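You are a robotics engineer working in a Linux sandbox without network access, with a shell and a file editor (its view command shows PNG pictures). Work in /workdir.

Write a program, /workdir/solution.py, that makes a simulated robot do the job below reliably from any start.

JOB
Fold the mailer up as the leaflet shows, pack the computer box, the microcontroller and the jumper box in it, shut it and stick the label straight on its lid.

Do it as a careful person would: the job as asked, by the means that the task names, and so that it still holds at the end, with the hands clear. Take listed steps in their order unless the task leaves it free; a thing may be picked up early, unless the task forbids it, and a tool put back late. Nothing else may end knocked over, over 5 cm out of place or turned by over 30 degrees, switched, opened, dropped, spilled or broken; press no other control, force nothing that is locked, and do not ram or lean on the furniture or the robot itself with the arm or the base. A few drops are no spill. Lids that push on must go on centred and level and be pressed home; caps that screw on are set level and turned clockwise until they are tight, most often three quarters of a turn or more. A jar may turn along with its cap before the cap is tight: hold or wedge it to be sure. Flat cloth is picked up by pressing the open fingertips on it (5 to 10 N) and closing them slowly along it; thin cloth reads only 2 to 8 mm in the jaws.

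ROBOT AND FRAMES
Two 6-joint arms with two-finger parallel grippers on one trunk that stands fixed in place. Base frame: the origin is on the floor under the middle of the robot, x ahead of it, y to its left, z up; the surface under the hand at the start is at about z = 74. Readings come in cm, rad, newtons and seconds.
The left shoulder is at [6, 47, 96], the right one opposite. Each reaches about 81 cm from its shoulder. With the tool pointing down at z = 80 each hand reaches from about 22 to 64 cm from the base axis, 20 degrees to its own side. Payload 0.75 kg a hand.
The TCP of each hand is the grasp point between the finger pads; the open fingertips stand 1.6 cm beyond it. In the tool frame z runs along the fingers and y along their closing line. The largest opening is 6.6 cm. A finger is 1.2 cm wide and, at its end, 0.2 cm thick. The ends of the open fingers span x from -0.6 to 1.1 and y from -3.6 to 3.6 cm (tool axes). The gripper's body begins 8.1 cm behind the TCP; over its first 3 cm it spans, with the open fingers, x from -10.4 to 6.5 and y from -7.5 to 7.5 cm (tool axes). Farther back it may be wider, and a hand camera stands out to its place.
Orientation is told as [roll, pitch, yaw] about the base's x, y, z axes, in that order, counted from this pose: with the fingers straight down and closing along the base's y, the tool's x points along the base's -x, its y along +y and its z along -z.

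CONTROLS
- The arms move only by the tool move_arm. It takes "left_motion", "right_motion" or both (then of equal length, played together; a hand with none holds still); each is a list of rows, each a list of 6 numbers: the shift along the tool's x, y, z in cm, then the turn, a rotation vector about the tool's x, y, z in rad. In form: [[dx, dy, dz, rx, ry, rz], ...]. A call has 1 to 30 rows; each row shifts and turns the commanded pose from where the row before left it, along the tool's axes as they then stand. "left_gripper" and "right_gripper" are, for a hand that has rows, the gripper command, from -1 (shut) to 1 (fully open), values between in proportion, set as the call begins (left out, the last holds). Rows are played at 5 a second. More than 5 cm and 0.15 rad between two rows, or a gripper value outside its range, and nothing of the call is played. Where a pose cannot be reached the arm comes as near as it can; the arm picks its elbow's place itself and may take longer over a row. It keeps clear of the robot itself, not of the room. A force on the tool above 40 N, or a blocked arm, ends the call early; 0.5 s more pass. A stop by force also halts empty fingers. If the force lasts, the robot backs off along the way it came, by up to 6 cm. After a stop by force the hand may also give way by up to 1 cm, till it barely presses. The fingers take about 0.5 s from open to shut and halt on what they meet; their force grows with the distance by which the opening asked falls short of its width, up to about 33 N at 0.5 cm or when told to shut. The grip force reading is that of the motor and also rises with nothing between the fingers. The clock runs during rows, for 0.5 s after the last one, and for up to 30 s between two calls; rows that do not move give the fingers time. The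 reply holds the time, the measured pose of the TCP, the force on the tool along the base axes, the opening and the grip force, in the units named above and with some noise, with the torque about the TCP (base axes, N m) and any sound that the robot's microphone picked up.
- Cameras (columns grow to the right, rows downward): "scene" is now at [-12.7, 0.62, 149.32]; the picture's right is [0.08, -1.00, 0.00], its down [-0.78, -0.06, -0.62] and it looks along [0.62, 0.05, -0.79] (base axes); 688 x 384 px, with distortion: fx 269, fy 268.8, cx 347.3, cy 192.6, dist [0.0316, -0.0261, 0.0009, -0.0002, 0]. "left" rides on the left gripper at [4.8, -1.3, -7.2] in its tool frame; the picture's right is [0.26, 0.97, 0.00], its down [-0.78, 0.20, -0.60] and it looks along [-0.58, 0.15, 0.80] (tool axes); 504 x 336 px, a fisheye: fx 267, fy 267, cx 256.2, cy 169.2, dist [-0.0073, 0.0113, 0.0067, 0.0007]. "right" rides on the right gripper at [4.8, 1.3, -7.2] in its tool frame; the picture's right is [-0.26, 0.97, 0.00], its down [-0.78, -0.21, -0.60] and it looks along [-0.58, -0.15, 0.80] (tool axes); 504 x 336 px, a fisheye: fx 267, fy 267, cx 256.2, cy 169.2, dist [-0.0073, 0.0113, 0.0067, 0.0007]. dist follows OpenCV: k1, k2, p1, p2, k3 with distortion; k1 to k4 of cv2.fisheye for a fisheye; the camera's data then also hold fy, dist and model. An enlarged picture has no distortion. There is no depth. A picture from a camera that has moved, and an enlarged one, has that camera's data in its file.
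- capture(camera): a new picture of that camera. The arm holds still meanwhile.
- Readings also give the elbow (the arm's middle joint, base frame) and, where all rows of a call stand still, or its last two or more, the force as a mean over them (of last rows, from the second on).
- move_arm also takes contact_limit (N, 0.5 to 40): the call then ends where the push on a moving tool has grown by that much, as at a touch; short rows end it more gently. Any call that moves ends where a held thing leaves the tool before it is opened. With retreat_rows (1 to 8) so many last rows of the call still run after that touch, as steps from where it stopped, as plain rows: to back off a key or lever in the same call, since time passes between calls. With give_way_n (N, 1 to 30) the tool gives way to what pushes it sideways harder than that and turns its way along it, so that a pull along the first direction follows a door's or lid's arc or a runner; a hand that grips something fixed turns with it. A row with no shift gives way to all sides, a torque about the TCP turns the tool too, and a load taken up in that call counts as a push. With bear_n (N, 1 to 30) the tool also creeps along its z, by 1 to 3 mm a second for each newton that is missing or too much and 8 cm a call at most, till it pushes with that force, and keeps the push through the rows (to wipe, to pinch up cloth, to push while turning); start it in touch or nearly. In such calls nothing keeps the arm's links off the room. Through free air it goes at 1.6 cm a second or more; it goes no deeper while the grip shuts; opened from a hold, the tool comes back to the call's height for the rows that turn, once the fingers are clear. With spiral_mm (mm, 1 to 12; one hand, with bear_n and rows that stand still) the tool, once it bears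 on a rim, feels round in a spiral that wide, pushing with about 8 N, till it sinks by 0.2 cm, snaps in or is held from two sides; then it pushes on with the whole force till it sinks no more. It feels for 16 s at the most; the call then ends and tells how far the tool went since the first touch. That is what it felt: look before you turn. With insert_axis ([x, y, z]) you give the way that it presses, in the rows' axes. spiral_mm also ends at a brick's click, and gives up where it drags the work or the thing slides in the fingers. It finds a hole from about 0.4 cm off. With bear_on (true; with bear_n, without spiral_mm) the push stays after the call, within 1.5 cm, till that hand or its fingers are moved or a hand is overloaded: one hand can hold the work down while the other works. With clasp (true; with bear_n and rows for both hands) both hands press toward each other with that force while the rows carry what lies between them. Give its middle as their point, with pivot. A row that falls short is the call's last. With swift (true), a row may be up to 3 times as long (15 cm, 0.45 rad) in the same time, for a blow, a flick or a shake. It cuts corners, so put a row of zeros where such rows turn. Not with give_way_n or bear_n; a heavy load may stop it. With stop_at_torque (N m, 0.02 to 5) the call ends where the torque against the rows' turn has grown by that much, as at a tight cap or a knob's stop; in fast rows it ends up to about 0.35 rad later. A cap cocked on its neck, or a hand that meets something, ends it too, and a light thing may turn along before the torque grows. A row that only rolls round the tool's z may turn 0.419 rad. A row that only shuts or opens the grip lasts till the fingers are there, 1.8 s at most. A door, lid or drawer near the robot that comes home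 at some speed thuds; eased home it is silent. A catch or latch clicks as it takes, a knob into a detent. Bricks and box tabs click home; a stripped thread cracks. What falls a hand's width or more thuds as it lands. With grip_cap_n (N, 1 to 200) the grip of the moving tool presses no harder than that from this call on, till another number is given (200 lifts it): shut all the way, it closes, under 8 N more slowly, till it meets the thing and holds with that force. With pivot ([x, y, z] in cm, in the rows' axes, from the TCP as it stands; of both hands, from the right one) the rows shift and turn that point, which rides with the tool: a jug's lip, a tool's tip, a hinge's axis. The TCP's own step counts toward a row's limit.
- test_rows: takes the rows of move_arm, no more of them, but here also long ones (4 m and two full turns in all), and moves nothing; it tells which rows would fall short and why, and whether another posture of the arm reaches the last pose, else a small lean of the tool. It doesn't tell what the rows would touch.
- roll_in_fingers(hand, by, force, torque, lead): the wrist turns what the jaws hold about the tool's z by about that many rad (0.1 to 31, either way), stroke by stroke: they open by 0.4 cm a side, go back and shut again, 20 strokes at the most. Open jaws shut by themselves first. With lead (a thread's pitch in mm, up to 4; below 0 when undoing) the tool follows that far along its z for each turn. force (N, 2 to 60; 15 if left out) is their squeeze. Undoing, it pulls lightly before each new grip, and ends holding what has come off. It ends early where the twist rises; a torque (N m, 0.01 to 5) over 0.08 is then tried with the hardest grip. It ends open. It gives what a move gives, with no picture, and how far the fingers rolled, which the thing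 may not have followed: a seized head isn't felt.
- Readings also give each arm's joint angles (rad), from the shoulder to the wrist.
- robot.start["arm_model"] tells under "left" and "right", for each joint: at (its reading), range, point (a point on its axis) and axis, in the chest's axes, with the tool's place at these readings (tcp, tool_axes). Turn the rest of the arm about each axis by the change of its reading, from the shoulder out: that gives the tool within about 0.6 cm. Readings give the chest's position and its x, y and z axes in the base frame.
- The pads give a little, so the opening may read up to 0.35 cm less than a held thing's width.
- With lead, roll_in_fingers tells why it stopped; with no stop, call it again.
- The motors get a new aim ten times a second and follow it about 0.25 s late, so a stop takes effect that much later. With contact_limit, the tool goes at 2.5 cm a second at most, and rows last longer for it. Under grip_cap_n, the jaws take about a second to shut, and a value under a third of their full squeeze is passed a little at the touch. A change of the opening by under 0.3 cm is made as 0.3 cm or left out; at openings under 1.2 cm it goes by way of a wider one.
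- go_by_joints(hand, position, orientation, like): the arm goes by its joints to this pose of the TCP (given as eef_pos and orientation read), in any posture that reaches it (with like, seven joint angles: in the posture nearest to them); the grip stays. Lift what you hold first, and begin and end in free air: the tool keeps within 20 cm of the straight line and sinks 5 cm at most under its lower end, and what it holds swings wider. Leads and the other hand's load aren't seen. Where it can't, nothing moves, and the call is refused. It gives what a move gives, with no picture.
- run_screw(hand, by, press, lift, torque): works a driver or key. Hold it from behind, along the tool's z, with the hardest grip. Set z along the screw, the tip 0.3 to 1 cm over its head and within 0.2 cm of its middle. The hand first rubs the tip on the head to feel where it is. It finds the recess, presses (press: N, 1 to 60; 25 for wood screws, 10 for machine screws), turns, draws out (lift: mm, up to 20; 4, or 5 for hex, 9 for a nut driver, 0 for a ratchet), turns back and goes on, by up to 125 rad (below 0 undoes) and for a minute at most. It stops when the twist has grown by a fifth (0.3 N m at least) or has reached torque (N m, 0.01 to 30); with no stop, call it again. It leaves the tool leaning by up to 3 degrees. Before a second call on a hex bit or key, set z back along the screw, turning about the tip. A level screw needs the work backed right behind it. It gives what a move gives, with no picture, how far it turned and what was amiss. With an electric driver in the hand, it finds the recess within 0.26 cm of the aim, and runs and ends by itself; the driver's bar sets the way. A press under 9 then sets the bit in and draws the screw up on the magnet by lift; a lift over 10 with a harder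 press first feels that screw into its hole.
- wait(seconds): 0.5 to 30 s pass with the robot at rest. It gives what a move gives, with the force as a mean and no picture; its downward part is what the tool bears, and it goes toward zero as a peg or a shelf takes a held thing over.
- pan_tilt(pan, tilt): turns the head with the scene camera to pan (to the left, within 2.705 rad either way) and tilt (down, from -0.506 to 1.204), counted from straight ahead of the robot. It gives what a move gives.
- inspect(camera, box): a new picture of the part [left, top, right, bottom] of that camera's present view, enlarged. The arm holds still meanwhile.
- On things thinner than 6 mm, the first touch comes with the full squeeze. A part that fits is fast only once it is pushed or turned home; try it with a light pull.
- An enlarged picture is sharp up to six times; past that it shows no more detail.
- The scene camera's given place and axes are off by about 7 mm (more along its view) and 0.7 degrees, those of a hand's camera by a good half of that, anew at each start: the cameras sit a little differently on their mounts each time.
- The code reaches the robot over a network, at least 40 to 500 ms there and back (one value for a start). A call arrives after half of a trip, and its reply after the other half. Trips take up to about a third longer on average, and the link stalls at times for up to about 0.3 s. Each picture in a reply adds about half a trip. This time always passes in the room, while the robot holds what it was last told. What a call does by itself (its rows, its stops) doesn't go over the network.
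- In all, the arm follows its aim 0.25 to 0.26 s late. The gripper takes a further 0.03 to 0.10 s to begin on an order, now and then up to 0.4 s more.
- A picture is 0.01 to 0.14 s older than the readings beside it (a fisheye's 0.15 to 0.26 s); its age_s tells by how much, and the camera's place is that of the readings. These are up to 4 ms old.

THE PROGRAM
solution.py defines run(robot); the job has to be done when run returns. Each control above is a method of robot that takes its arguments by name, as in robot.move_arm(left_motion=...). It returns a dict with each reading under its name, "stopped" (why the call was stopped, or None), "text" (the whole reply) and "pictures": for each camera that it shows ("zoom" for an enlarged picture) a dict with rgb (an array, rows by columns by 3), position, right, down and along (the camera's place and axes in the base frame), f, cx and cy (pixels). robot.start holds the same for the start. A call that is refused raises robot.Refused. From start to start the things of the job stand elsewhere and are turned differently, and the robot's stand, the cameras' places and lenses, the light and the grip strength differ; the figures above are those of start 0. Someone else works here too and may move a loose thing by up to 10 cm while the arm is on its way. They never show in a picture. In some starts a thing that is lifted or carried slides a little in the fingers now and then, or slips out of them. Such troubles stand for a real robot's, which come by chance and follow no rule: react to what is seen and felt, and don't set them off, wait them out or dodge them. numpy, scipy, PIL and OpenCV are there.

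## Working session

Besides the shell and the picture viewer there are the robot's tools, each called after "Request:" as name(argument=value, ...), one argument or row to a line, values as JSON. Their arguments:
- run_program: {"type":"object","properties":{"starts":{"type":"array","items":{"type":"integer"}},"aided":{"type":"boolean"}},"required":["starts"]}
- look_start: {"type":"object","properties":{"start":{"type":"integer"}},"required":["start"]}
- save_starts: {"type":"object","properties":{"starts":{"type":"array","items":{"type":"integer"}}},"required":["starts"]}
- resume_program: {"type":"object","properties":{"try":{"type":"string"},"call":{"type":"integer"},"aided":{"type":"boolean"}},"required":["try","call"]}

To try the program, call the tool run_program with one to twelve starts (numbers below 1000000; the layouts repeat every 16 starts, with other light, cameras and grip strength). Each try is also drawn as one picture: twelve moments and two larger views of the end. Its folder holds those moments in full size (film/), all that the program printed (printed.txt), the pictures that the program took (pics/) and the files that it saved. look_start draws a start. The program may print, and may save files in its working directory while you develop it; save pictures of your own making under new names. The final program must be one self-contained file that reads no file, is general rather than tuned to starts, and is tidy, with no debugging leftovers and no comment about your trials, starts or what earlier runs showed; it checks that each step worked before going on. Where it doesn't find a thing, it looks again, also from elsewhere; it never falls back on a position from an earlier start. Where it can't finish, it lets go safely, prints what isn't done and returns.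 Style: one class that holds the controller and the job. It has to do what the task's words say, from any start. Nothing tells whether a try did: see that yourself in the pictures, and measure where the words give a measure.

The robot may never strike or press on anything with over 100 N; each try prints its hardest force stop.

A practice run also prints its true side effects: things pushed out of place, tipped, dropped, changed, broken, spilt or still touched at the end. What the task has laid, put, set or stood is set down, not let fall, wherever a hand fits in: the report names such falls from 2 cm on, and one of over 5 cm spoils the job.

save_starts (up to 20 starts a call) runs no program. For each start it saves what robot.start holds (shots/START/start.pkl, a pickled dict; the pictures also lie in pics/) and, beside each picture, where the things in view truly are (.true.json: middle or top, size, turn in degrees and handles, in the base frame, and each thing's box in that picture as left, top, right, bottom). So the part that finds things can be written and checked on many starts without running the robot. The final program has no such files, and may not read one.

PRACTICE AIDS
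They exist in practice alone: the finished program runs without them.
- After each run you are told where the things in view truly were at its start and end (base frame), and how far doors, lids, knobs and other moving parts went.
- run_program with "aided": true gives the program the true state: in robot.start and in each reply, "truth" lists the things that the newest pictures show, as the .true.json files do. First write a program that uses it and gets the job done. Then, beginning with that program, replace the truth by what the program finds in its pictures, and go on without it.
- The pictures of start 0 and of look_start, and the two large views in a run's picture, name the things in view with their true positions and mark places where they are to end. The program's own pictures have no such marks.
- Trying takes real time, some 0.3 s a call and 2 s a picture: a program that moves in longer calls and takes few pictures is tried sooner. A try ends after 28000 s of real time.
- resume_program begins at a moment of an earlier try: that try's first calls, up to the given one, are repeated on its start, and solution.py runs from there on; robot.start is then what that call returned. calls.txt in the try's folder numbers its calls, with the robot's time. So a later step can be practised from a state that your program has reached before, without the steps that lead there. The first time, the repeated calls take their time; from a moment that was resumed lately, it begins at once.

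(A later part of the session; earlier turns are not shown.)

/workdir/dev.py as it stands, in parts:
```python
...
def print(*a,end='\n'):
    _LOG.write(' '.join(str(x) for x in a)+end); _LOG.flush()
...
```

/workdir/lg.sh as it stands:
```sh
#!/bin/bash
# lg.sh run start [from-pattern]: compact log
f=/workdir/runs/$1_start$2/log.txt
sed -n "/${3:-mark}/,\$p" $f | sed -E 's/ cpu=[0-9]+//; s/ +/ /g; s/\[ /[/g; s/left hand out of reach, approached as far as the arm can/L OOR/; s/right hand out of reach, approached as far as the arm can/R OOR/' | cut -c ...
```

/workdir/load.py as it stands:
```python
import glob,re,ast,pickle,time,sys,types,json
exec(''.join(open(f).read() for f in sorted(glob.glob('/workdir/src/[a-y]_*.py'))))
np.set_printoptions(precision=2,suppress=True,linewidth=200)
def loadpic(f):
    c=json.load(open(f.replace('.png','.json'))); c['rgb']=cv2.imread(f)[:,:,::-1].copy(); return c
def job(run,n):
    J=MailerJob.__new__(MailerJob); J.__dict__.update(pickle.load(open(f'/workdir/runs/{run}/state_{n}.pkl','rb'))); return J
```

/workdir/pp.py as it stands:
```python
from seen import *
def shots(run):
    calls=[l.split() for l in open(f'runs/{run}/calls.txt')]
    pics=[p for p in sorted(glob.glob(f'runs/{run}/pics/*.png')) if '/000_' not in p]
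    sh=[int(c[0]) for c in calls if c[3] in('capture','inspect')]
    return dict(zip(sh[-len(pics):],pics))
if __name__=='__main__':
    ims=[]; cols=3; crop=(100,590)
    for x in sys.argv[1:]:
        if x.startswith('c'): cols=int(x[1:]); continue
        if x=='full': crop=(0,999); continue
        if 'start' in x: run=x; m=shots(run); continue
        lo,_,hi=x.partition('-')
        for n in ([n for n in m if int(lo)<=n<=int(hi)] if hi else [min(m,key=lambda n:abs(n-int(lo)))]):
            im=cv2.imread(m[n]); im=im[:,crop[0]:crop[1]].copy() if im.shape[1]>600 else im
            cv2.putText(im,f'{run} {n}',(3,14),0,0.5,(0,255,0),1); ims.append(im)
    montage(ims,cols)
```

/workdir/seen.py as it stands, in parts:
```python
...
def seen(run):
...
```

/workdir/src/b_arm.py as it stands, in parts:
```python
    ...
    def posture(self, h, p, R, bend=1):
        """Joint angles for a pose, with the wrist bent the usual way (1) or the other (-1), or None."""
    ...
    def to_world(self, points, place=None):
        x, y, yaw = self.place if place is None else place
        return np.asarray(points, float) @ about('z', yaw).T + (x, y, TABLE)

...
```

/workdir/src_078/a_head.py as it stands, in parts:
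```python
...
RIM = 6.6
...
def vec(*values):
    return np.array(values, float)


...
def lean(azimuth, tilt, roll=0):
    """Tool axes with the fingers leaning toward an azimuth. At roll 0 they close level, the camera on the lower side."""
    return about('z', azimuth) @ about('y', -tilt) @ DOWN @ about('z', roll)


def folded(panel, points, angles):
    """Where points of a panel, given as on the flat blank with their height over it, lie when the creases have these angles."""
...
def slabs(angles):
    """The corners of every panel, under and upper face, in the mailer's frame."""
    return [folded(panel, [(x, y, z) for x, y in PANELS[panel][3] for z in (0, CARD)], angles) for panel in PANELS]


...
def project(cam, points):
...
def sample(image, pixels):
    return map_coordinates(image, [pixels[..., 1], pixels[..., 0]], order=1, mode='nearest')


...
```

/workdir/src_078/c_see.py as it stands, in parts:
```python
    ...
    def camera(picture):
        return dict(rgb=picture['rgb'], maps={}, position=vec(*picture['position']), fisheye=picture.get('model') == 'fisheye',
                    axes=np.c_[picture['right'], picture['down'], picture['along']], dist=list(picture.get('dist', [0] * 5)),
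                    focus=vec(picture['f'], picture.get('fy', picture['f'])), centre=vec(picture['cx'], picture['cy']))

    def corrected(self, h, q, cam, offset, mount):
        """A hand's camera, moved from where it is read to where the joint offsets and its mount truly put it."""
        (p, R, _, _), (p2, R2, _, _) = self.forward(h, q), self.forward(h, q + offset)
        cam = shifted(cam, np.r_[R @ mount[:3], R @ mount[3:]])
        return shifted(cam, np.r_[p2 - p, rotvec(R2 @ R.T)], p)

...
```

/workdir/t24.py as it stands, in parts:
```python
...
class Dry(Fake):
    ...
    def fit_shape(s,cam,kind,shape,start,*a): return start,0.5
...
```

View /workdir/tmp/b.png

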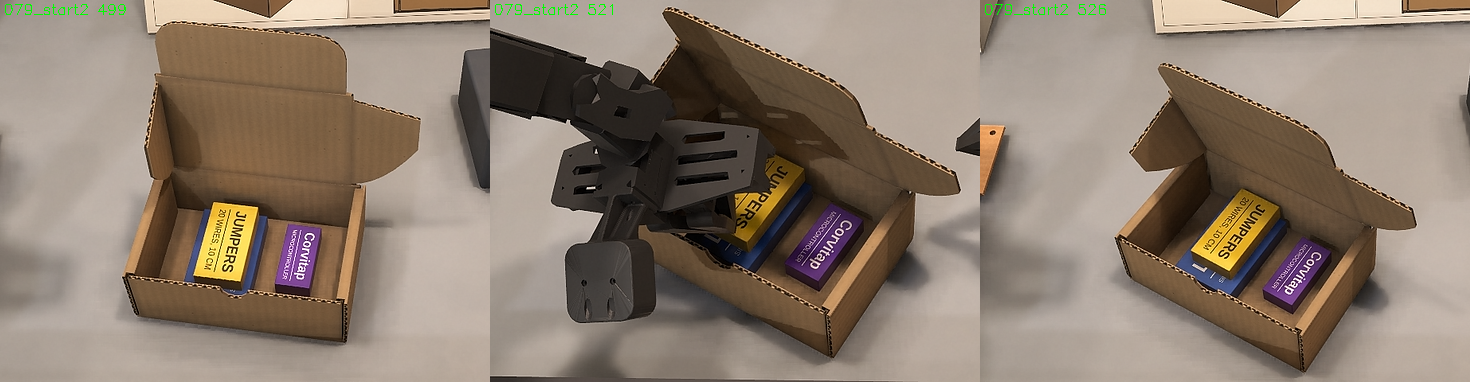

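```bash
cd /workdir && ./lg.sh 079 4 "mark.*shut ()" 150 | head -30;  ./lg.sh 079 9 "mark.*shut ()" 150 | head -22; for s in 5 7 15 8 0 1 12 2 11 4 6 9; do ./lg.sh 079 $s "mark.*stand_side (1" 150 | grep -E "prise:10(88|89)|\] raise_side|NOTE.*raise_side" | sed -E 's/w\[[0-9]+\] prise:10//; s/w6.6//; s/\| M.*//; s/ 9[0-9] 9[0-9] *$//' | tr '\n' ' ' | sed -E 's/\} /}\n/g' | sed "s/^/$s: /" | cut -c1-260; done
```

```text
== mark 696 shut () t=1283.5
 [697] locate [34. 7. -6.5] err [0.1 0.1 -0.5] share 0.82 
 [703] locate [34. 7. -6.4] err [0.1 0.1 -0.4] share 0.82 earFR:100/90
 [703-710] crease_tuck M [34.1, 6.9] -7.0 {'lid': 0, 'tuck flap': 50}
 w[714] shut_lid:1425 l tip 4.2 -0.0 20.7 d 0.1 -0.0 -0.3 F 6 -5 -0 w6.01 | 0 50 95 99 | M 0.1 0.0 -0.7
 w[716] shut_lid:1426 l tip 0.5 0.1 16.7 d 0.4 0.1 0.3 F 5 -3 4 w6.03 | 12 92 95 99 | M 0.1 0.0 -0.7
 w[718] shut_lid:1427 l tip 0.0 -0.2 16.2 d 0.2 -0.2 0.1 F 5 -4 2 w4.73 | 13 97 95 99 | M 0.1 0.0 -0.7
 w[720] shut_lid:1428 l tip -3.6 -0.3 10.8 d 0.1 -0.3 0.3 F -0 -0 7 w4.58 | 41 115 95 99 | M 0.1 0.0 -0.7
 w[722] shut_lid:1433 l tip -4.3 -0.4 8.3 d -0.0 -0.3 0.2 F -2 -0 6 w4.58 | 57 115 95 99 | M 0.1 0.0 -0.7
 w[724] shut_lid:1434 l tip -4.7 -0.3 6.8 d -0.1 -0.3 0.2 F -4 0 7 w4.58 | 71 112 95 99 | M 0.1 0.0 -0.7
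 w[726] shut_lid:1435 l tip -2.9 -0.1 8.9 d 0.2 -0.1 -0.1 F -2 2 0 w4.84 | 74 102 95 99 | M 0.1 0.0 -0.7
 w[728] shut_lid:1438 l tip -3.4 -0.0 6.2 d 0.0 -0.0 -0.4 F 1 0 11 w4.84 | 91 88 95 99 | M 0.1 0.0 -0.7
 w[731] shut_lid:1440 r tip -0.6 -12.9 9.0 d -0.2 0.2 0.1 F 3 3 -4 w0.0 | 92 88 95 99 | M 0.1 0.0 -0.7
 w[734] shut_lid:1442 l tip -3.1 -0.3 11.9 d 0.0 -0.3 -0.0 F 0 0 -3 w4.81 | 92 88 95 99 | M 0.1 0.0 -0.7
 [711-734] shut_lid M [34.1, 6.9] -7.0 {'lid': 92, 'tuck flap': 88}
 [738] locate [34.1 6.9 -7.3] err [0. 0. -0.3] share 0.87 
 [740] see_lid 58 true 91.5 None
setback: the lid did not stay shut
 at shut:1665 < persist:1534
 setback M [34.1, 6.9] -7.0 {}
 [748] locate [34.1 6.9 -7.3] err [-0. 0. -0.3] share 0.60 
 [753] locate [34.1 7. -7.2] err [0. 0.1 -0.2] share 0.59 lid:65/92 tuck:65/88 earFR:100/91
 w[756] shut_lid:1431 l tip -4.4 0.2 7.4 d 0.2 0.2 -0.1 F -3 3 1 w4.71 | 91 88 95 99 | M -0.0 0.1 0.1
 w[758] shut_lid:1433 l tip -4.0 0.2 7.7 d 0.4 0.2 -0.4 F 1 1 2 w4.71 | 91 88 95 99 | M -0.0 0.1 0.1
 w[760] shut_lid:1434 l tip -4.2 0.1 6.4 d 0.4 0.1 -0.2 F 1 -0 2 w4.71 | 91 88 95 99 | M -0.0 0.1 0.1
== mark 760 limit t=1405.0
== mark 574 shut () t=1074.0
 [575] locate [34.3 6.5 -6.3] err [0.2 -0.1 -0.3] share 0.81 
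 [581] locate [34.3 6.5 -6.3] err [0.2 -0.1 -0.3] share 0.82 
 [581-588] crease_tuck M [34.3, 6.7] -7.0 {'lid': 1, 'tuck flap': 49}
 w[592] shut_lid:1425 l tip 4.0 0.1 21.0 d -0.0 0.1 -0.0 F 6 -5 -0 w5.99 | 1 49 93 97 | M 0.3 0.0 -0.7
 w[594] shut_lid:1426 l tip 0.5 0.4 16.6 d 0.5 0.4 0.2 F 6 -1 3 w6.0 | 11 92 93 97 | M 0.3 0.0 -0.7
 w[596] shut_lid:1427 l tip 0.1 0.4 16.2 d 0.4 0.4 0.2 F 5 -3 2 w4.71 | 13 95 93 97 | M 0.3 0.0 -0.7
 w[598] shut_lid:1428 l tip -3.8 -0.1 10.3 d 0.0 -0.1 -0.2 F 2 -1 4 w4.58 | 46 118 93 94 | M 0.3 0.0 -0.7
 w[600] shut_lid:1433 l tip -4.3 -0.0 8.0 d -0.0 -0.0 -0.0 F -3 1 5 w4.73 | 58 112 93 94 | M 0.3 0.0 -0.7
 w[602] shut_lid:1434 l tip -4.6 0.0 6.5 d 0.0 0.0 -0.1 F -1 0 6 w4.75 | 72 107 93 94 | M 0.3 0.0 -0.7
 NOTE 603 shut_lid:1435<shut:1661 ['stopped in row 3 (left hand): the held thing left the tool; the commanded pose is now the measured one']
 w[605] shut_lid:1435 l tip -2.9 -0.4 9.6 d 0.1 -0.3 0.6 F -2 1 -2 w4.65 | 72 103 93 94 | M 0.3 0.0 -0.7
 w[607] shut_lid:1438 l tip -3.1 -0.3 6.9 d 0.2 -0.3 0.2 F 1 -2 4 w4.65 | 87 93 93 94 | M 0.3 0.0 -0.7
 w[610] shut_lid:1440 r tip 0.2 -12.8 9.6 d 0.3 0.3 0.8 F 2 3 -4 w0.0 | 87 92 93 94 | M 0.3 0.0 -0.7
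 w[613] shut_lid:1442 l tip -2.9 -0.4 12.8 d 0.2 -0.4 0.9 F -1 -0 -2 w4.65 | 88 91 93 94 | M 0.3 0.0 -0.7
 [589-613] shut_lid M [34.4, 6.7] -7.0 {'Rlid wing': 94, 'lid': 88, 'tuck flap': 91}
 [618] locate [34.5 6.6 -7.4] err [0.1 -0.1 -0.4] share 0.76 
 [621] see_lid 90 true 88.5 None
== mark 621 stick_label () t=1159.2
 [623] locate [34.5 6.6 -7.4] err [0.1 -0.1 -0.4] share 0.77 
 [627] label scene [47.5 -18.3 -85.7] err [0.1 -0.2 -0.7]
 [629] label hand [47.7 -18.1 -87.1] err [0.3 -0. -2.1]
5:  88 l tip -0.0 22.1 0.2 d -0.0 0.1 0.0 F -1 10 7  | 0 0 84 ?   89 l tip -0.1 19.7 5.4 d 0.0 0.8 -0.3 F -1 6 1  | 21 32 84 94   [227-240] raise_side 1 M [33.4, 8.6] -7.0 {'Linner': 13, 'Lwall top': 8}
5:  88 r tip -0.3 -21.7 -0.1 d -0.3 0.3 0.0 F -3 -12 2  | 0 0  89 r tip -0.2 -19.4 4.8 d -0.3 -0.4 -0.7 F -3 -11 5  | 29 19  [342-355] raise_side -1 M [33.9, 9.4] -5.0 {'Rwall top': 12, 'Rinner': 6}
7:  88 l tip -0.2 22.3 -0.0 d -0.1 0.4 -0.0 F -5 16 15  | 0 0 85 ?   89 l tip -0.3 19.1 5.0 d -0.3 0.2 -0.5 F 0 3 -3  | 14 45 85 95   [210-223] raise_side 1 M [33.6, 8.1] -6.0 {'Louter': 44, 'Lwall top': 3, 'Linner': 21}
7:  88 r tip -0.2 -22.0 0.1 d -0.2 -0.0 0.0 F -2 -12 2  | 0 0  89 r tip -0.2 -19.3 5.1 d -0.3 -0.3 -0.5 F -3 -9 3  | 16 42  [360-373] raise_side -1 M [34.0, 8.6] -4.0 {'Rwall top': 5, 'Rinner': 19, 'Rlid wing': -9}
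15:  88 l tip -0.2 22.0 -0.1 d -0.2 0.0 -0.1 F -3 10 5  | 0 0 85 ?   89 l tip -0.1 19.5 5.2 d -0.0 0.6 -0.3 F -1 6 0  | 23 31 85 94   [213-226] raise_side 1 M [34.3, 3.4] -7.0 {'Lwall top': 9, 'Linner': 13, 'Louter': 43}
15:  88 r tip -0.1 -22.1 0.0 d -0.1 -0.1 -0.0 F -4 -14 8  | 0 0  89 r tip -0.1 -19.7 5.0 d -0.2 -0.7 -0.6 F -6 -12 8  | 11 42  [328-341] raise_side -1 M [34.8, 3.7] -6.0 {'Rwall top': 2, 'Rinner': 20, 'Rlid wing': -4}
8:  88 l tip -0.1 21.8 -0.0 d -0.1 -0.1 -0.0 F -2 9 2 w6.59 | 0 0 85 ?   89 l tip 0.0 19.6 4.9 d 0.1 0.7 -0.6 F -1 6 -1 w6.59 | 34 16 85 92   [215-228] raise_side 1 M [33.6, -1.6] -7.0 {'Lwall top': 15, 'Linner': 4}
8:  88 r tip -0.2 -21.9 0.1 d -0.2 0.0 0.0 F -4 -10 1 w6.59 | 0 0  89 r tip -0.1 -19.4 5.3 d -0.2 -0.5 -0.3 F -4 -6 1 w6.59 | 36 17  [340-353] raise_side -1 M [34.3, -1.5] -6.0 {'Rinner': 5, 'Rwall top': 16, 'Rlid wing': -1}
0:  88 l tip 0.0 22.0 0.0 d 0.0 -0.0 -0.1 F -1 9 5  | 0 0 86 ?   89 l tip -0.0 19.8 4.9 d 0.1 0.8 -0.8 F -0 6 0  | 24 24 86 97   [211-224] raise_side 1 M [33.8, -1.7] -7.0 {'Lwall top': 9, 'Linner': 9}
0:  88 r tip -0.2 -22.0 0.1 d -0.2 0.0 0.0 F -2 -10 3  | 0 0  89 r tip -0.2 -19.8 5.1 d -0.2 -0.8 -0.5 F -3 -9 4  | 23 28  [321-334] raise_side -1 M [34.3, -2.3] -6.0 {'Rinner': 12, 'Rwall top': 9}
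1:  88 l tip -0.1 22.0 0.0 d -0.1 0.0 -0.0 F -3 12 4  | 1 1 86 ?   89 l tip -0.0 19.1 5.2 d 0.0 0.2 -0.4 F -3 8 2  | 21 26 86 95   [217-230] raise_side 1 M [34.2, -5.7] -6.0 {'Lwall top': 8, 'Linner': 10}
1:  88 r tip -0.2 -21.8 0.1 d -0.2 0.1 0.0 F -3 -10 6  | 0 0  89 r tip -0.1 -19.6 5.0 d -0.1 -0.7 -0.6 F -3 -9 0  | 29 20  [345-358] raise_side -1 M [34.3, -0.4] -4.0 {'Rwall top': 12, 'Rinner': 6, 'back': 88}
12:  88 l tip -0.3 22.0 0.2 d -0.3 0.0 0.1 F -4 13 1  | 0 0 86 ?   89 l tip -0.0 19.4 5.4 d 0.0 0.4 -0.2 F -4 9 3  | 35 16 86 95   [196-211] raise_side 1 M [33.6, -6.1] -5.0 {'Lwall top': 14, 'Linner': 3}
12:  88 r tip -0.2 -21.8 0.2 d -0.2 0.2 0.2 F -3 -10 4  | 0 0  89 r tip -0.4 -18.9 5.4 d -0.4 0.0 -0.2 F -1 -3 -3  | 5 2  NOTE 336 raise_side:1202<stand_side:1608 ['stopped in row 10 (right hand): the force on the tool passed its limit at 40 N (the readings ar
12:  88 r tip -0.2 -21.5 0.0 d -0.2 0.5 0.1 F -2 -5 0  | 5 2  89 r tip -0.1 -19.3 5.2 d -0.2 -0.3 -0.3 F -3 -5 0  | 24 16  [367-380] raise_side -1 M [33.5, -0.8] -5.0 {'Rinner': 5, 'Rwall top': 9}
2:  88 l tip -0.1 22.1 -0.0 d -0.1 0.1 -0.0 F -2 12 8  | 0 0 85 ?   89 l tip 0.0 19.7 5.2 d 0.1 0.7 -0.3 F -1 7 1  | 18 36 85 92   [204-217] raise_side 1 M [33.7, 8.8] -6.0 {'Linner': 15, 'Lwall top': 6}
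2:  88 r tip -0.1 -22.0 -0.0 d -0.1 -0.1 -0.1 F -6 -15 7  | 0 0  89 r tip -0.1 -19.2 4.8 d -0.1 -0.2 -0.7 F -3 -8 1  | 14 44  [323-336] raise_side -1 M [34.2, 9.3] -4.0 {'Rinner': 20, 'Rlid wing': -6}
11:  88 l tip -0.1 22.1 0.1 d -0.1 0.1 -0.0 F -2 11 1  | 0 0 86 ?   89 l tip -0.2 19.1 5.3 d -0.2 0.2 -0.3 F -1 4 -2  | 16 42 86 94   [284-297] raise_side 1 M [33.6, 8.5] -5.0 {'Louter': 42, 'Linner': 18, 'Lwall top': 4}
11:  88 r tip 0.1 -22.0 0.1 d 0.1 -0.1 -0.0 F -2 -11 2  | 0 0  89 r tip 0.2 -19.5 4.9 d 0.1 -0.6 -0.7 F -3 -9 2  | 21 33  [398-411] raise_side -1 M [34.1, 8.6] -4.0 {'Rlid wing': -8, 'Rinner': 14, 'Rwall top': 7}
4:  88 l tip 0.1 22.2 0.1 d 0.1 0.2 -0.0 F -4 12 10  | 0 0 86 ?   89 l tip 0.0 19.5 5.2 d 0.1 0.6 -0.4 F 1 6 1  | 18 36 86 92   [231-244] raise_side 1 M [33.8, 8.0] -7.0 {'Linner': 16, 'Lwall top': 6}
4:  88 r tip 0.1 -22.1 0.3 d 0.1 -0.2 0.1 F -2 -11 2  | 0 0  89 r tip -0.2 -18.9 5.4 d -0.3 0.0 -0.3 F -3 -4 1  | -1 -1  [411-425] raise_side -1 M [34.8, 7.0] -5.0 {'Rlid wing': -9}
4:  88 r tip -0.2 -22.0 0.2 d -0.2 -0.1 -0.0 F -1 -10 9  | 0 0  89 r tip -0.2 -19.9 5.1 d -0.2 -0.9 -0.7 F -4 -11 6  | 16 36  [449-463] raise_side -1 M [34.2, 8.4] -4.0 {'Rwall top': 4, 'Rinner': 16}
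6:  88 l tip -0.0 21.9 0.1 d -0.1 -0.0 -0.0 F -1 10 4 1 | 0 0 88 ?   89 l tip -0.2 19.3 5.2 d -0.2 0.4 -0.4 F -0 4 -2 1 | 33 14 88 94   [233-246] raise_side 1 M [33.3, 3.0] -6.0 {'Linner': 3, 'Lwall top': 14}
6:  88 r tip -0.2 -21.8 0.1 d -0.2 0.2 -0.0 F -3 -9 2 1 | 0 0  89 r tip -0.1 -19.3 5.1 d -0.1 -0.4 -0.6 F -3 -9 3 1 | 31 15  [355-368] raise_side -1 M [33.4, 3.9] -4.0 {'Rwall top': 13, 'Rinner': 3}
9:  88 l tip 0.1 22.3 0.4 d 0.1 0.3 0.1 F -4 13 0 w6.59 | 0 0 89 ?   89 l tip -0.2 18.9 5.7 d -0.2 -0.0 -0.1 F -1 2 -2 w6.59 | 0 0 89 93   [220-235] raise_side 1 M [34.4, 8.6] -6.0 {}
9:  88 l tip -0.0 22.1 0.2 d -0.0 0.1 0.0 F -0 10 4 w6.59 | 0 0 89 ?   89 l tip -0.1 19.5 5.6 d -0.1 0.6 -0.1 F 1 4 -0 w6.59 | 38 15 89 92   [253-267] raise_side 1 M [34.6, 8.9] -7.0 {'Lwall top': 16}
9:  88 r tip -0.1 -22.0 0.1 d -0.0 -0.0 -0.1 F -3 -12 5 w6.59 | 0 0  89 r tip -0.0 -19.2 5.0 d -0.1 -0.3 -0.7 F -2 -9 2 w6.59 | 34 18  [390-404] raise_side -1 M [34.1, 9.0] -3.0 {'Rinner': 6, 'Rwall top': 14}
```

```bash
cd /workdir && for s in 5 15 0 1 12 11 4 6 9; do grep -h see_lid runs/079_start$s/log.txt | tr '\n' ' '; done; python3 pp.py c3 full 079_start4 740 079_start9 621 $(for s in 5 15 0 1; do echo 079_start$s $(grep -h see_lid runs/079_start$s/log.txt | head -1 | sed -E 's/.*\[([0-9]+)\].*/\1/'); done)
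```

```text
  [575] see_lid 90 true 90.9 None   [547] see_lid 90 true 89.5 None   [553] see_lid 90 true 91.2 None   [565] see_lid 90 true 91.5 None   [590] see_lid 90 true 88.8 90.8   [625] see_lid 90 true None None   [740] see_lid 58 true 91.5 None   [569] see_lid 90 true 91.3 None   [621] see_lid 90 true 88.5 None 
```

View /workdir/tmp/b.png

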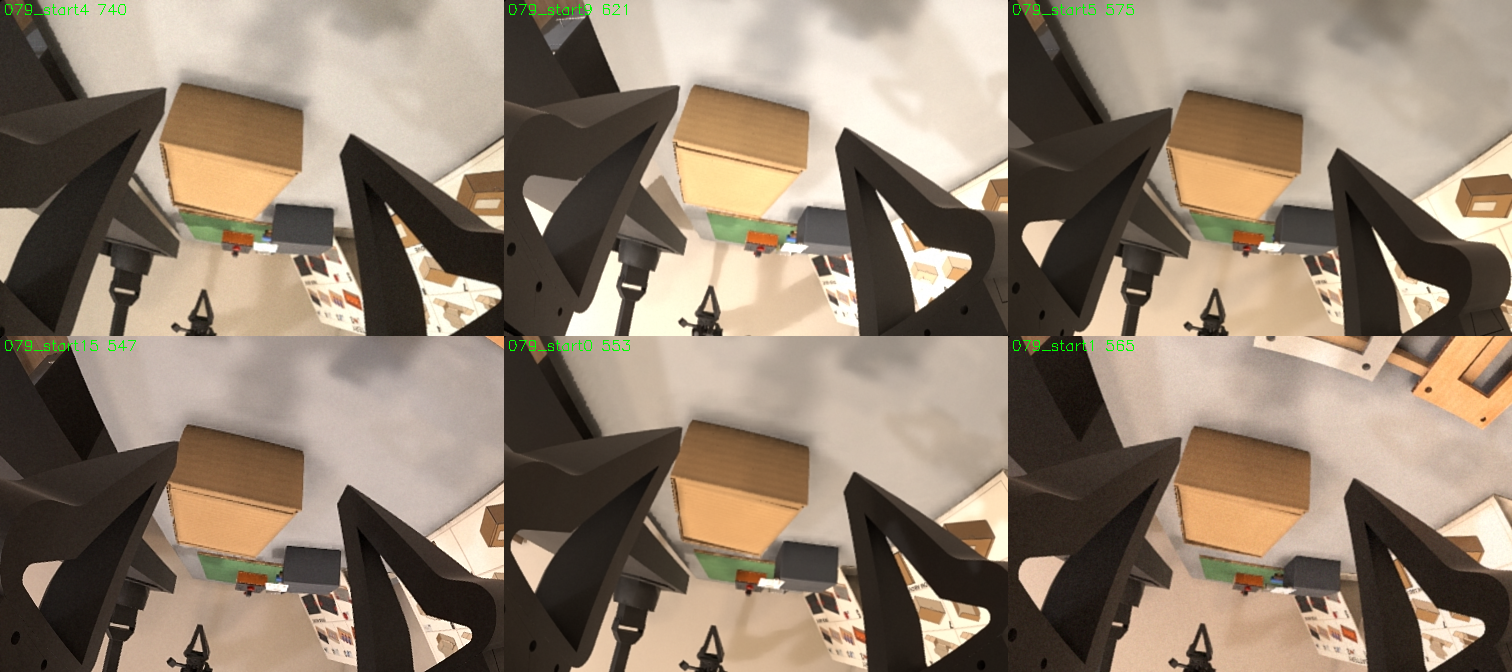

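```bash
cd /workdir && cat > t42.py <<'E'
from seen import *
from pp import shots
for S in (4,9,5,15,0,1,12,11,6):
    run=f'079_start{S}'; D=[d for d in seen(run) if d['kind']=='lid0'][0]; m=shots(run); n=min(k for k in m if k>D['n'])
    st=max(int(f.split('_')[-1][:-4]) for f in glob.glob(f'runs/{run}/state_*.pkl') if int(f.split('_')[-1][:-4])<n)
    J=job(run,st); J.place=D['place']; J.angles=D['angles']
    way=J.way((0, 20, 11), lean(-90, 28, 0)); q=J.posture(1,*way[:2])
    cam=J.corrected(1,q-J.offset[1],J.camera(loadpic(m[n])),J.offset[1],J.mount[1]); out=[]
    for lid,tuck in ((90, 90), (80, 97), (70, 100), (58, 65), (45, 60)):
        parts=slabs({**J.angles,'lid':lid,'tuck':tuck})
        v,share=J.fit_shape(cam,'card',lambda v:[J.to_world(p,v) for p in parts],J.place,vec(.3,.3,1.5),(0.6,0.3)); out.append(round(float(share),2))
    tint,lit=J.tint(cam,'card')
    def tt(pts): return sample(tint,project(cam,J.to_world(pts)))
    ref=np.median(tt([(x,y,RIM) for x in(-3,0,3) for y in(-4,0,4)])); ref2=np.median(tt([(x,9,z) for x in(-3,0,3) for z in(2,4)]))
    rows=[tt(folded('lid',[(x,y,0) for x in (21,22.3) for y in np.linspace(-7,7,8)],{**J.angles,'lid':a})).round(2) for a in (78,65)]
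    print(S,n,out,round(ref,2),round(ref2,2),[float(np.mean(r>0.7*min(ref,ref2))) for r in rows],rows[0][8:])
E
OMP_NUM_THREADS=1 python3 t42.py
```

```text
4 740 [0.45, 0.42, 0.46, 0.5, 0.49] 0.19 0.21 [0.5, 0.0625] [0.05 0.06 0.06 0.07 0.12 0.19 0.19 0.19]
9 621 [0.48, 0.51, 0.44, 0.47, 0.46] 0.14 0.2 [0.5625, 0.0625] [0.07 0.05 0.05 0.06 0.15 0.15 0.14 0.15]
5 575 [0.42, 0.41, 0.41, 0.47, 0.46] 0.21 0.22 [0.5625, 0.0625] [0.07 0.07 0.06 0.06 0.15 0.2  0.21 0.21]
15 547 [0.68, 0.55, 0.42, 0.46, 0.45] 0.21 0.22 [0.5, 0.0625] [0.04 0.04 0.06 0.06 0.17 0.2  0.2  0.21]
0 553 [0.7, 0.58, 0.47, 0.5, 0.5] 0.22 0.22 [0.5625, 0.125] [0.07 0.08 0.08 0.09 0.24 0.21 0.22 0.21]
1 565 [0.67, 0.52, 0.46, 0.49, 0.45] 0.22 0.24 [0.5, 0.125] [0.07 0.06 0.06 0.07 0.22 0.21 0.21 0.21]
12 590 [0.66, 0.5, 0.52, 0.56, 0.53] 0.21 0.28 [0.6875, 0.25] [0.14 0.13 0.13 0.15 0.21 0.2  0.2  0.21]
11 625 [0.5, 0.51, 0.44, 0.49, 0.47] 0.16 0.2 [0.6875, 0.1875] [0.06 0.06 0.07 0.12 0.18 0.17 0.16 0.16]
6 569 [0.67, 0.56, 0.43, 0.46, 0.45] 0.23 0.23 [0.5, 0.0625] [0.08 0.08 0.08 0.08 0.21 0.21 0.22 0.22]
```

```bash
cd /workdir && sed -n '1033p' runs/079_start0/solution.py; ./lg.sh 079 0 "mark.*stand_wall (1" 150 | head -9; ./lg.sh 079 9 "mark.*stand_wall (1" 150 | head -14; for s in 15 12 11; do ./lg.sh 079 $s "mark.*pack" 150 | grep -B1 -A1 "BAD thing" | head -6; done; ./lg.sh 079 5 "mark.*move_aside ('comp" 150 | head -12;  ./lg.sh 079 11 "mark.*stand_wall (1" 150 | head -32
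```

```text
        self.move(ways, speed=4, rest=2)
== mark 65 stand_wall (1,) t=87.6
 [66] locate [29.8 -3.2 -6.9] err [0.3 0.3 0.1] share 0.69 
 NOTE 71 slide_mailer:1033<settle:1072 ['stopped in row 7 (right hand): the force on the tool passed its limit at 40 N (the readings are from after th
 [66-75] slide_mailer 
 [78] locate [32. -2. -6.6] err [0.2 0.3 0.4] share 0.74 
 w[88] prise:1081 l tip 8.4 14.5 -0.0 d 0.2 0.0 -0.1 F -2 3 6 w6.6 | 0 0 0 ? | M 0.0 0.0 -0.3
 w[90] prise:1088 l tip 8.3 13.9 -0.1 d 0.0 0.2 -0.0 F -0 11 2 w6.6 | 0 0 0 ? | M 0.0 0.0 -0.3
 w[92] prise:1089 l tip 8.3 12.3 3.7 d 0.1 0.8 -0.5 F -7 14 6 w6.6 | 0 0 46 ? | M 0.0 0.0 -0.3
 w[94] prise:1090 l tip 8.4 12.6 6.0 d 0.1 -0.0 0.2 F 6 -7 -0 w6.6 | 0 ? 20 ? | M 0.0 0.0 -0.3
== mark 64 stand_wall (1,) t=84.7
 [65] locate [32.9 7.6 -9. ] err [0.2 -0.2 0. ] share 0.76 
 w[74] prise:1081 l tip 8.2 14.3 0.1 d -0.2 -0.1 0.1 F -4 4 11 w6.59 | 0 0 0 ? | M -0.2 -0.4 -0.0
 w[76] prise:1088 l tip 7.9 13.4 0.0 d -0.4 -0.2 -0.1 F -1 10 4 w6.59 | 0 0 0 ? | M -0.2 -0.4 -0.0
 w[78] prise:1089 l tip 8.1 11.6 3.9 d -0.2 0.2 -0.5 F 1 3 -1 w6.59 | 0 0 47 ? | M -0.2 -0.6 -0.0
 w[80] prise:1090 l tip 8.4 12.6 6.3 d 0.1 -0.1 0.3 F 5 -5 -2 w6.59 | 0 ? 20 ? | M -0.2 -0.6 -0.0
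 [65-82] lift_ear 1 -> 0.14
 [86] locate [32.5 6.7 -9.3] err [0.1 -0.1 -0.3] share 0.70 
 NOTE 91 slide_mailer:1033<settle:1072 ['stopped in row 4 (right hand): the force on the tool passed its limit at 40 N (the readings are from after th
 [86-95] slide_mailer 
 [100] locate [33. 7.8 -8.3] err [0.1 -0.1 -0.3] share 0.74 
 w[109] prise:1081 l tip -7.9 14.8 0.1 d -0.3 0.4 0.1 F -6 6 13 w6.59 | 0 0 ? 0 | M 0.0 0.1 0.3
 w[111] prise:1088 l tip -8.1 13.8 0.2 d -0.5 0.3 0.0 F 1 9 1 w6.59 | 0 0 ? 0 | M 0.0 0.1 0.3
 w[113] prise:1089 l tip -8.0 12.0 4.1 d -0.3 0.6 -0.3 F -2 6 -1 w6.59 | 0 0 ? 49 | M 0.0 -0.0 0.3
 [413] computer box scene None err None
 BAD thing [52.3, 22.0, 74.8] -78.0 0
 [417] computer box scene None err None
 BAD thing [52.3, 22.0, 74.8] -78.0 0
 [419] computer box hand [52.5 22.5 -78.7] err [0.2 0.5 -0.7]
 [489] jumper box scene None err None
 BAD thing [57.7, 8.5, 74.8] -174.0 0
 [494] jumper box scene None err None
 BAD thing [57.7, 8.5, 74.8] -174.0 0
 [497] jumper box hand [58.2 8.6 6.6] err [0.5 0.1 0.6]
 [487] computer box scene None err None
 BAD thing [47.4, 22.7, 74.8] -70.0 0
 [491] computer box scene None err None
 BAD thing [47.4, 22.7, 74.8] -70.0 0
 [494] computer box hand [47.6 22.6 -70.3] err [0.2 -0.1 -0.3]
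== mark 64 move_aside ('computer box',) t=79.9
 [66] computer box scene [46.1 25.3 69.1] err [0.2 -0.2 -0.9]
 [68] computer box hand [46.4 25.4 69.2] err [-4.9 -0.1 -3.8]
 BAD thing [51.3, 25.5, 74.8] -107.0 0
setback: the computer box is not in the hand
 at check:1325 < carry:1333 < _f:1828 < move_aside:1568
 setback M [27.0, 8.5] -9.0 {}
 [82] computer box scene [51.9 25.2 73.4] err [0.3 -0.2 -0.6]
== mark 82 stand_wall (1,) t=105.7
 [83] locate [27.2 8.4 -8.9] err [0.2 -0.1 0.1] share 0.63 
 [83-89] slide_mailer 
 [92] locate [32.9 8.4 -7.1] err [0.2 -0.1 -0.1] share 0.75 
== mark 79 stand_wall (1,) t=92.4
 [80] locate [28.4 12.5 -15.4] err [0.3 0.1 -0.4] share 0.64 
 [80-88] slide_mailer 
 [92] locate [33. 8.6 -6. ] err [0.2 0.1 0. ] share 0.74 
 w[100] prise:1081 l tip 8.4 14.4 0.3 d 0.1 -0.0 0.3 F -8 7 15 w6.6 | 1 0 0 ? | M 0.6 1.0 -0.5
 w[102] prise:1088 l tip 7.9 12.2 0.3 d -0.7 -1.4 0.0 F 2 3 4 w6.6 | 1 0 0 ? | M 0.7 1.0 -0.5
 w[104] prise:1089 l tip 7.7 10.9 3.9 d -0.7 -0.5 -0.6 F -1 0 -3 w6.6 | 1 ? 0 ? | M 0.7 1.0 -0.5
 w[106] prise:1090 l tip 8.4 12.6 6.0 d 0.1 0.0 -0.1 F 5 -5 -3 w6.6 | 1 ? 0 ? | M 0.7 1.0 -0.5
 [92-108] lift_ear 1 -> 0.27
 [112] locate [33.8 9.8 -6.5] err [0.2 0. -0.5] share 0.71 
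 [112-120] slide_mailer 
 [123] locate [33.4 8.7 -6.1] err [0.2 0. -0.1] share 0.70 
 w[132] prise:1081 l tip -7.8 14.5 0.1 d -0.1 0.1 0.0 F -2 6 12 w6.6 | 0 0 ? 0 | M 0.0 0.1 -0.4
 w[134] prise:1088 l tip -7.8 13.8 0.1 d -0.1 0.1 -0.0 F -2 13 5 w6.6 | 0 0 ? 0 | M 0.0 0.0 0.6
 w[136] prise:1089 l tip -7.8 12.0 4.0 d -0.1 0.5 -0.3 F -1 8 2 w6.6 | 0 0 ? 49 | M 0.0 0.0 0.6
 w[138] prise:1090 l tip -7.5 12.6 5.9 d 0.1 -0.0 -0.0 F 3 -4 -2 w6.6 | 0 0 ? 21 | M 0.0 0.0 0.6
 [123-140] lift_ear -1 -> 0.06
 [144] locate [33.4 8.5 -5.7] err [0.2 0. -0.7] share 0.76 
 [144-155] raise_wall 1 0.3 -> 0.00
setback: the fingers missed an ear
 at stand_wall:1580 < persist:1534
 setback M [34.0, 8.8] -9.0 {}
 [165] locate [34.2 8.9 -9.8] err [0.2 0.1 -0.8] share 0.79 
 [165-172] slide_mailer 
 [175] locate [33.6 8.4 -7.7] err [0.2 0. -0.7] share 0.77 
 w[183] prise:1081 l tip 8.2 14.4 0.0 d -0.1 -0.0 -0.0 F -5 6 9 w6.6 | 0 0 0 ? | M 0.3 0.4 0.2
 w[185] prise:1088 l tip 8.2 14.3 0.0 d 0.0 0.6 -0.0 F -4 15 5 w6.6 | 0 0 0 ? | M 0.3 0.4 0.2
 w[187] prise:1089 l tip 8.2 12.2 4.2 d 0.1 0.7 -0.1 F -3 7 4 w6.6 | 0 ? 54 ? | M 0.3 0.4 0.2
 w[189] prise:1090 l tip 8.2 12.6 5.9 d -0.1 -0.0 0.0 F 5 -4 -3 w6.6 | 0 ? 24 ? | M 0.3 0.4 0.2
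 [175-191] lift_ear 1 -> 0.00
 [194] locate [33.9 8.8 -7.6] err [0.2 0. -0.6] share 0.76 
 [194-210] raise_wall 1 0.0 -> 1.00
```

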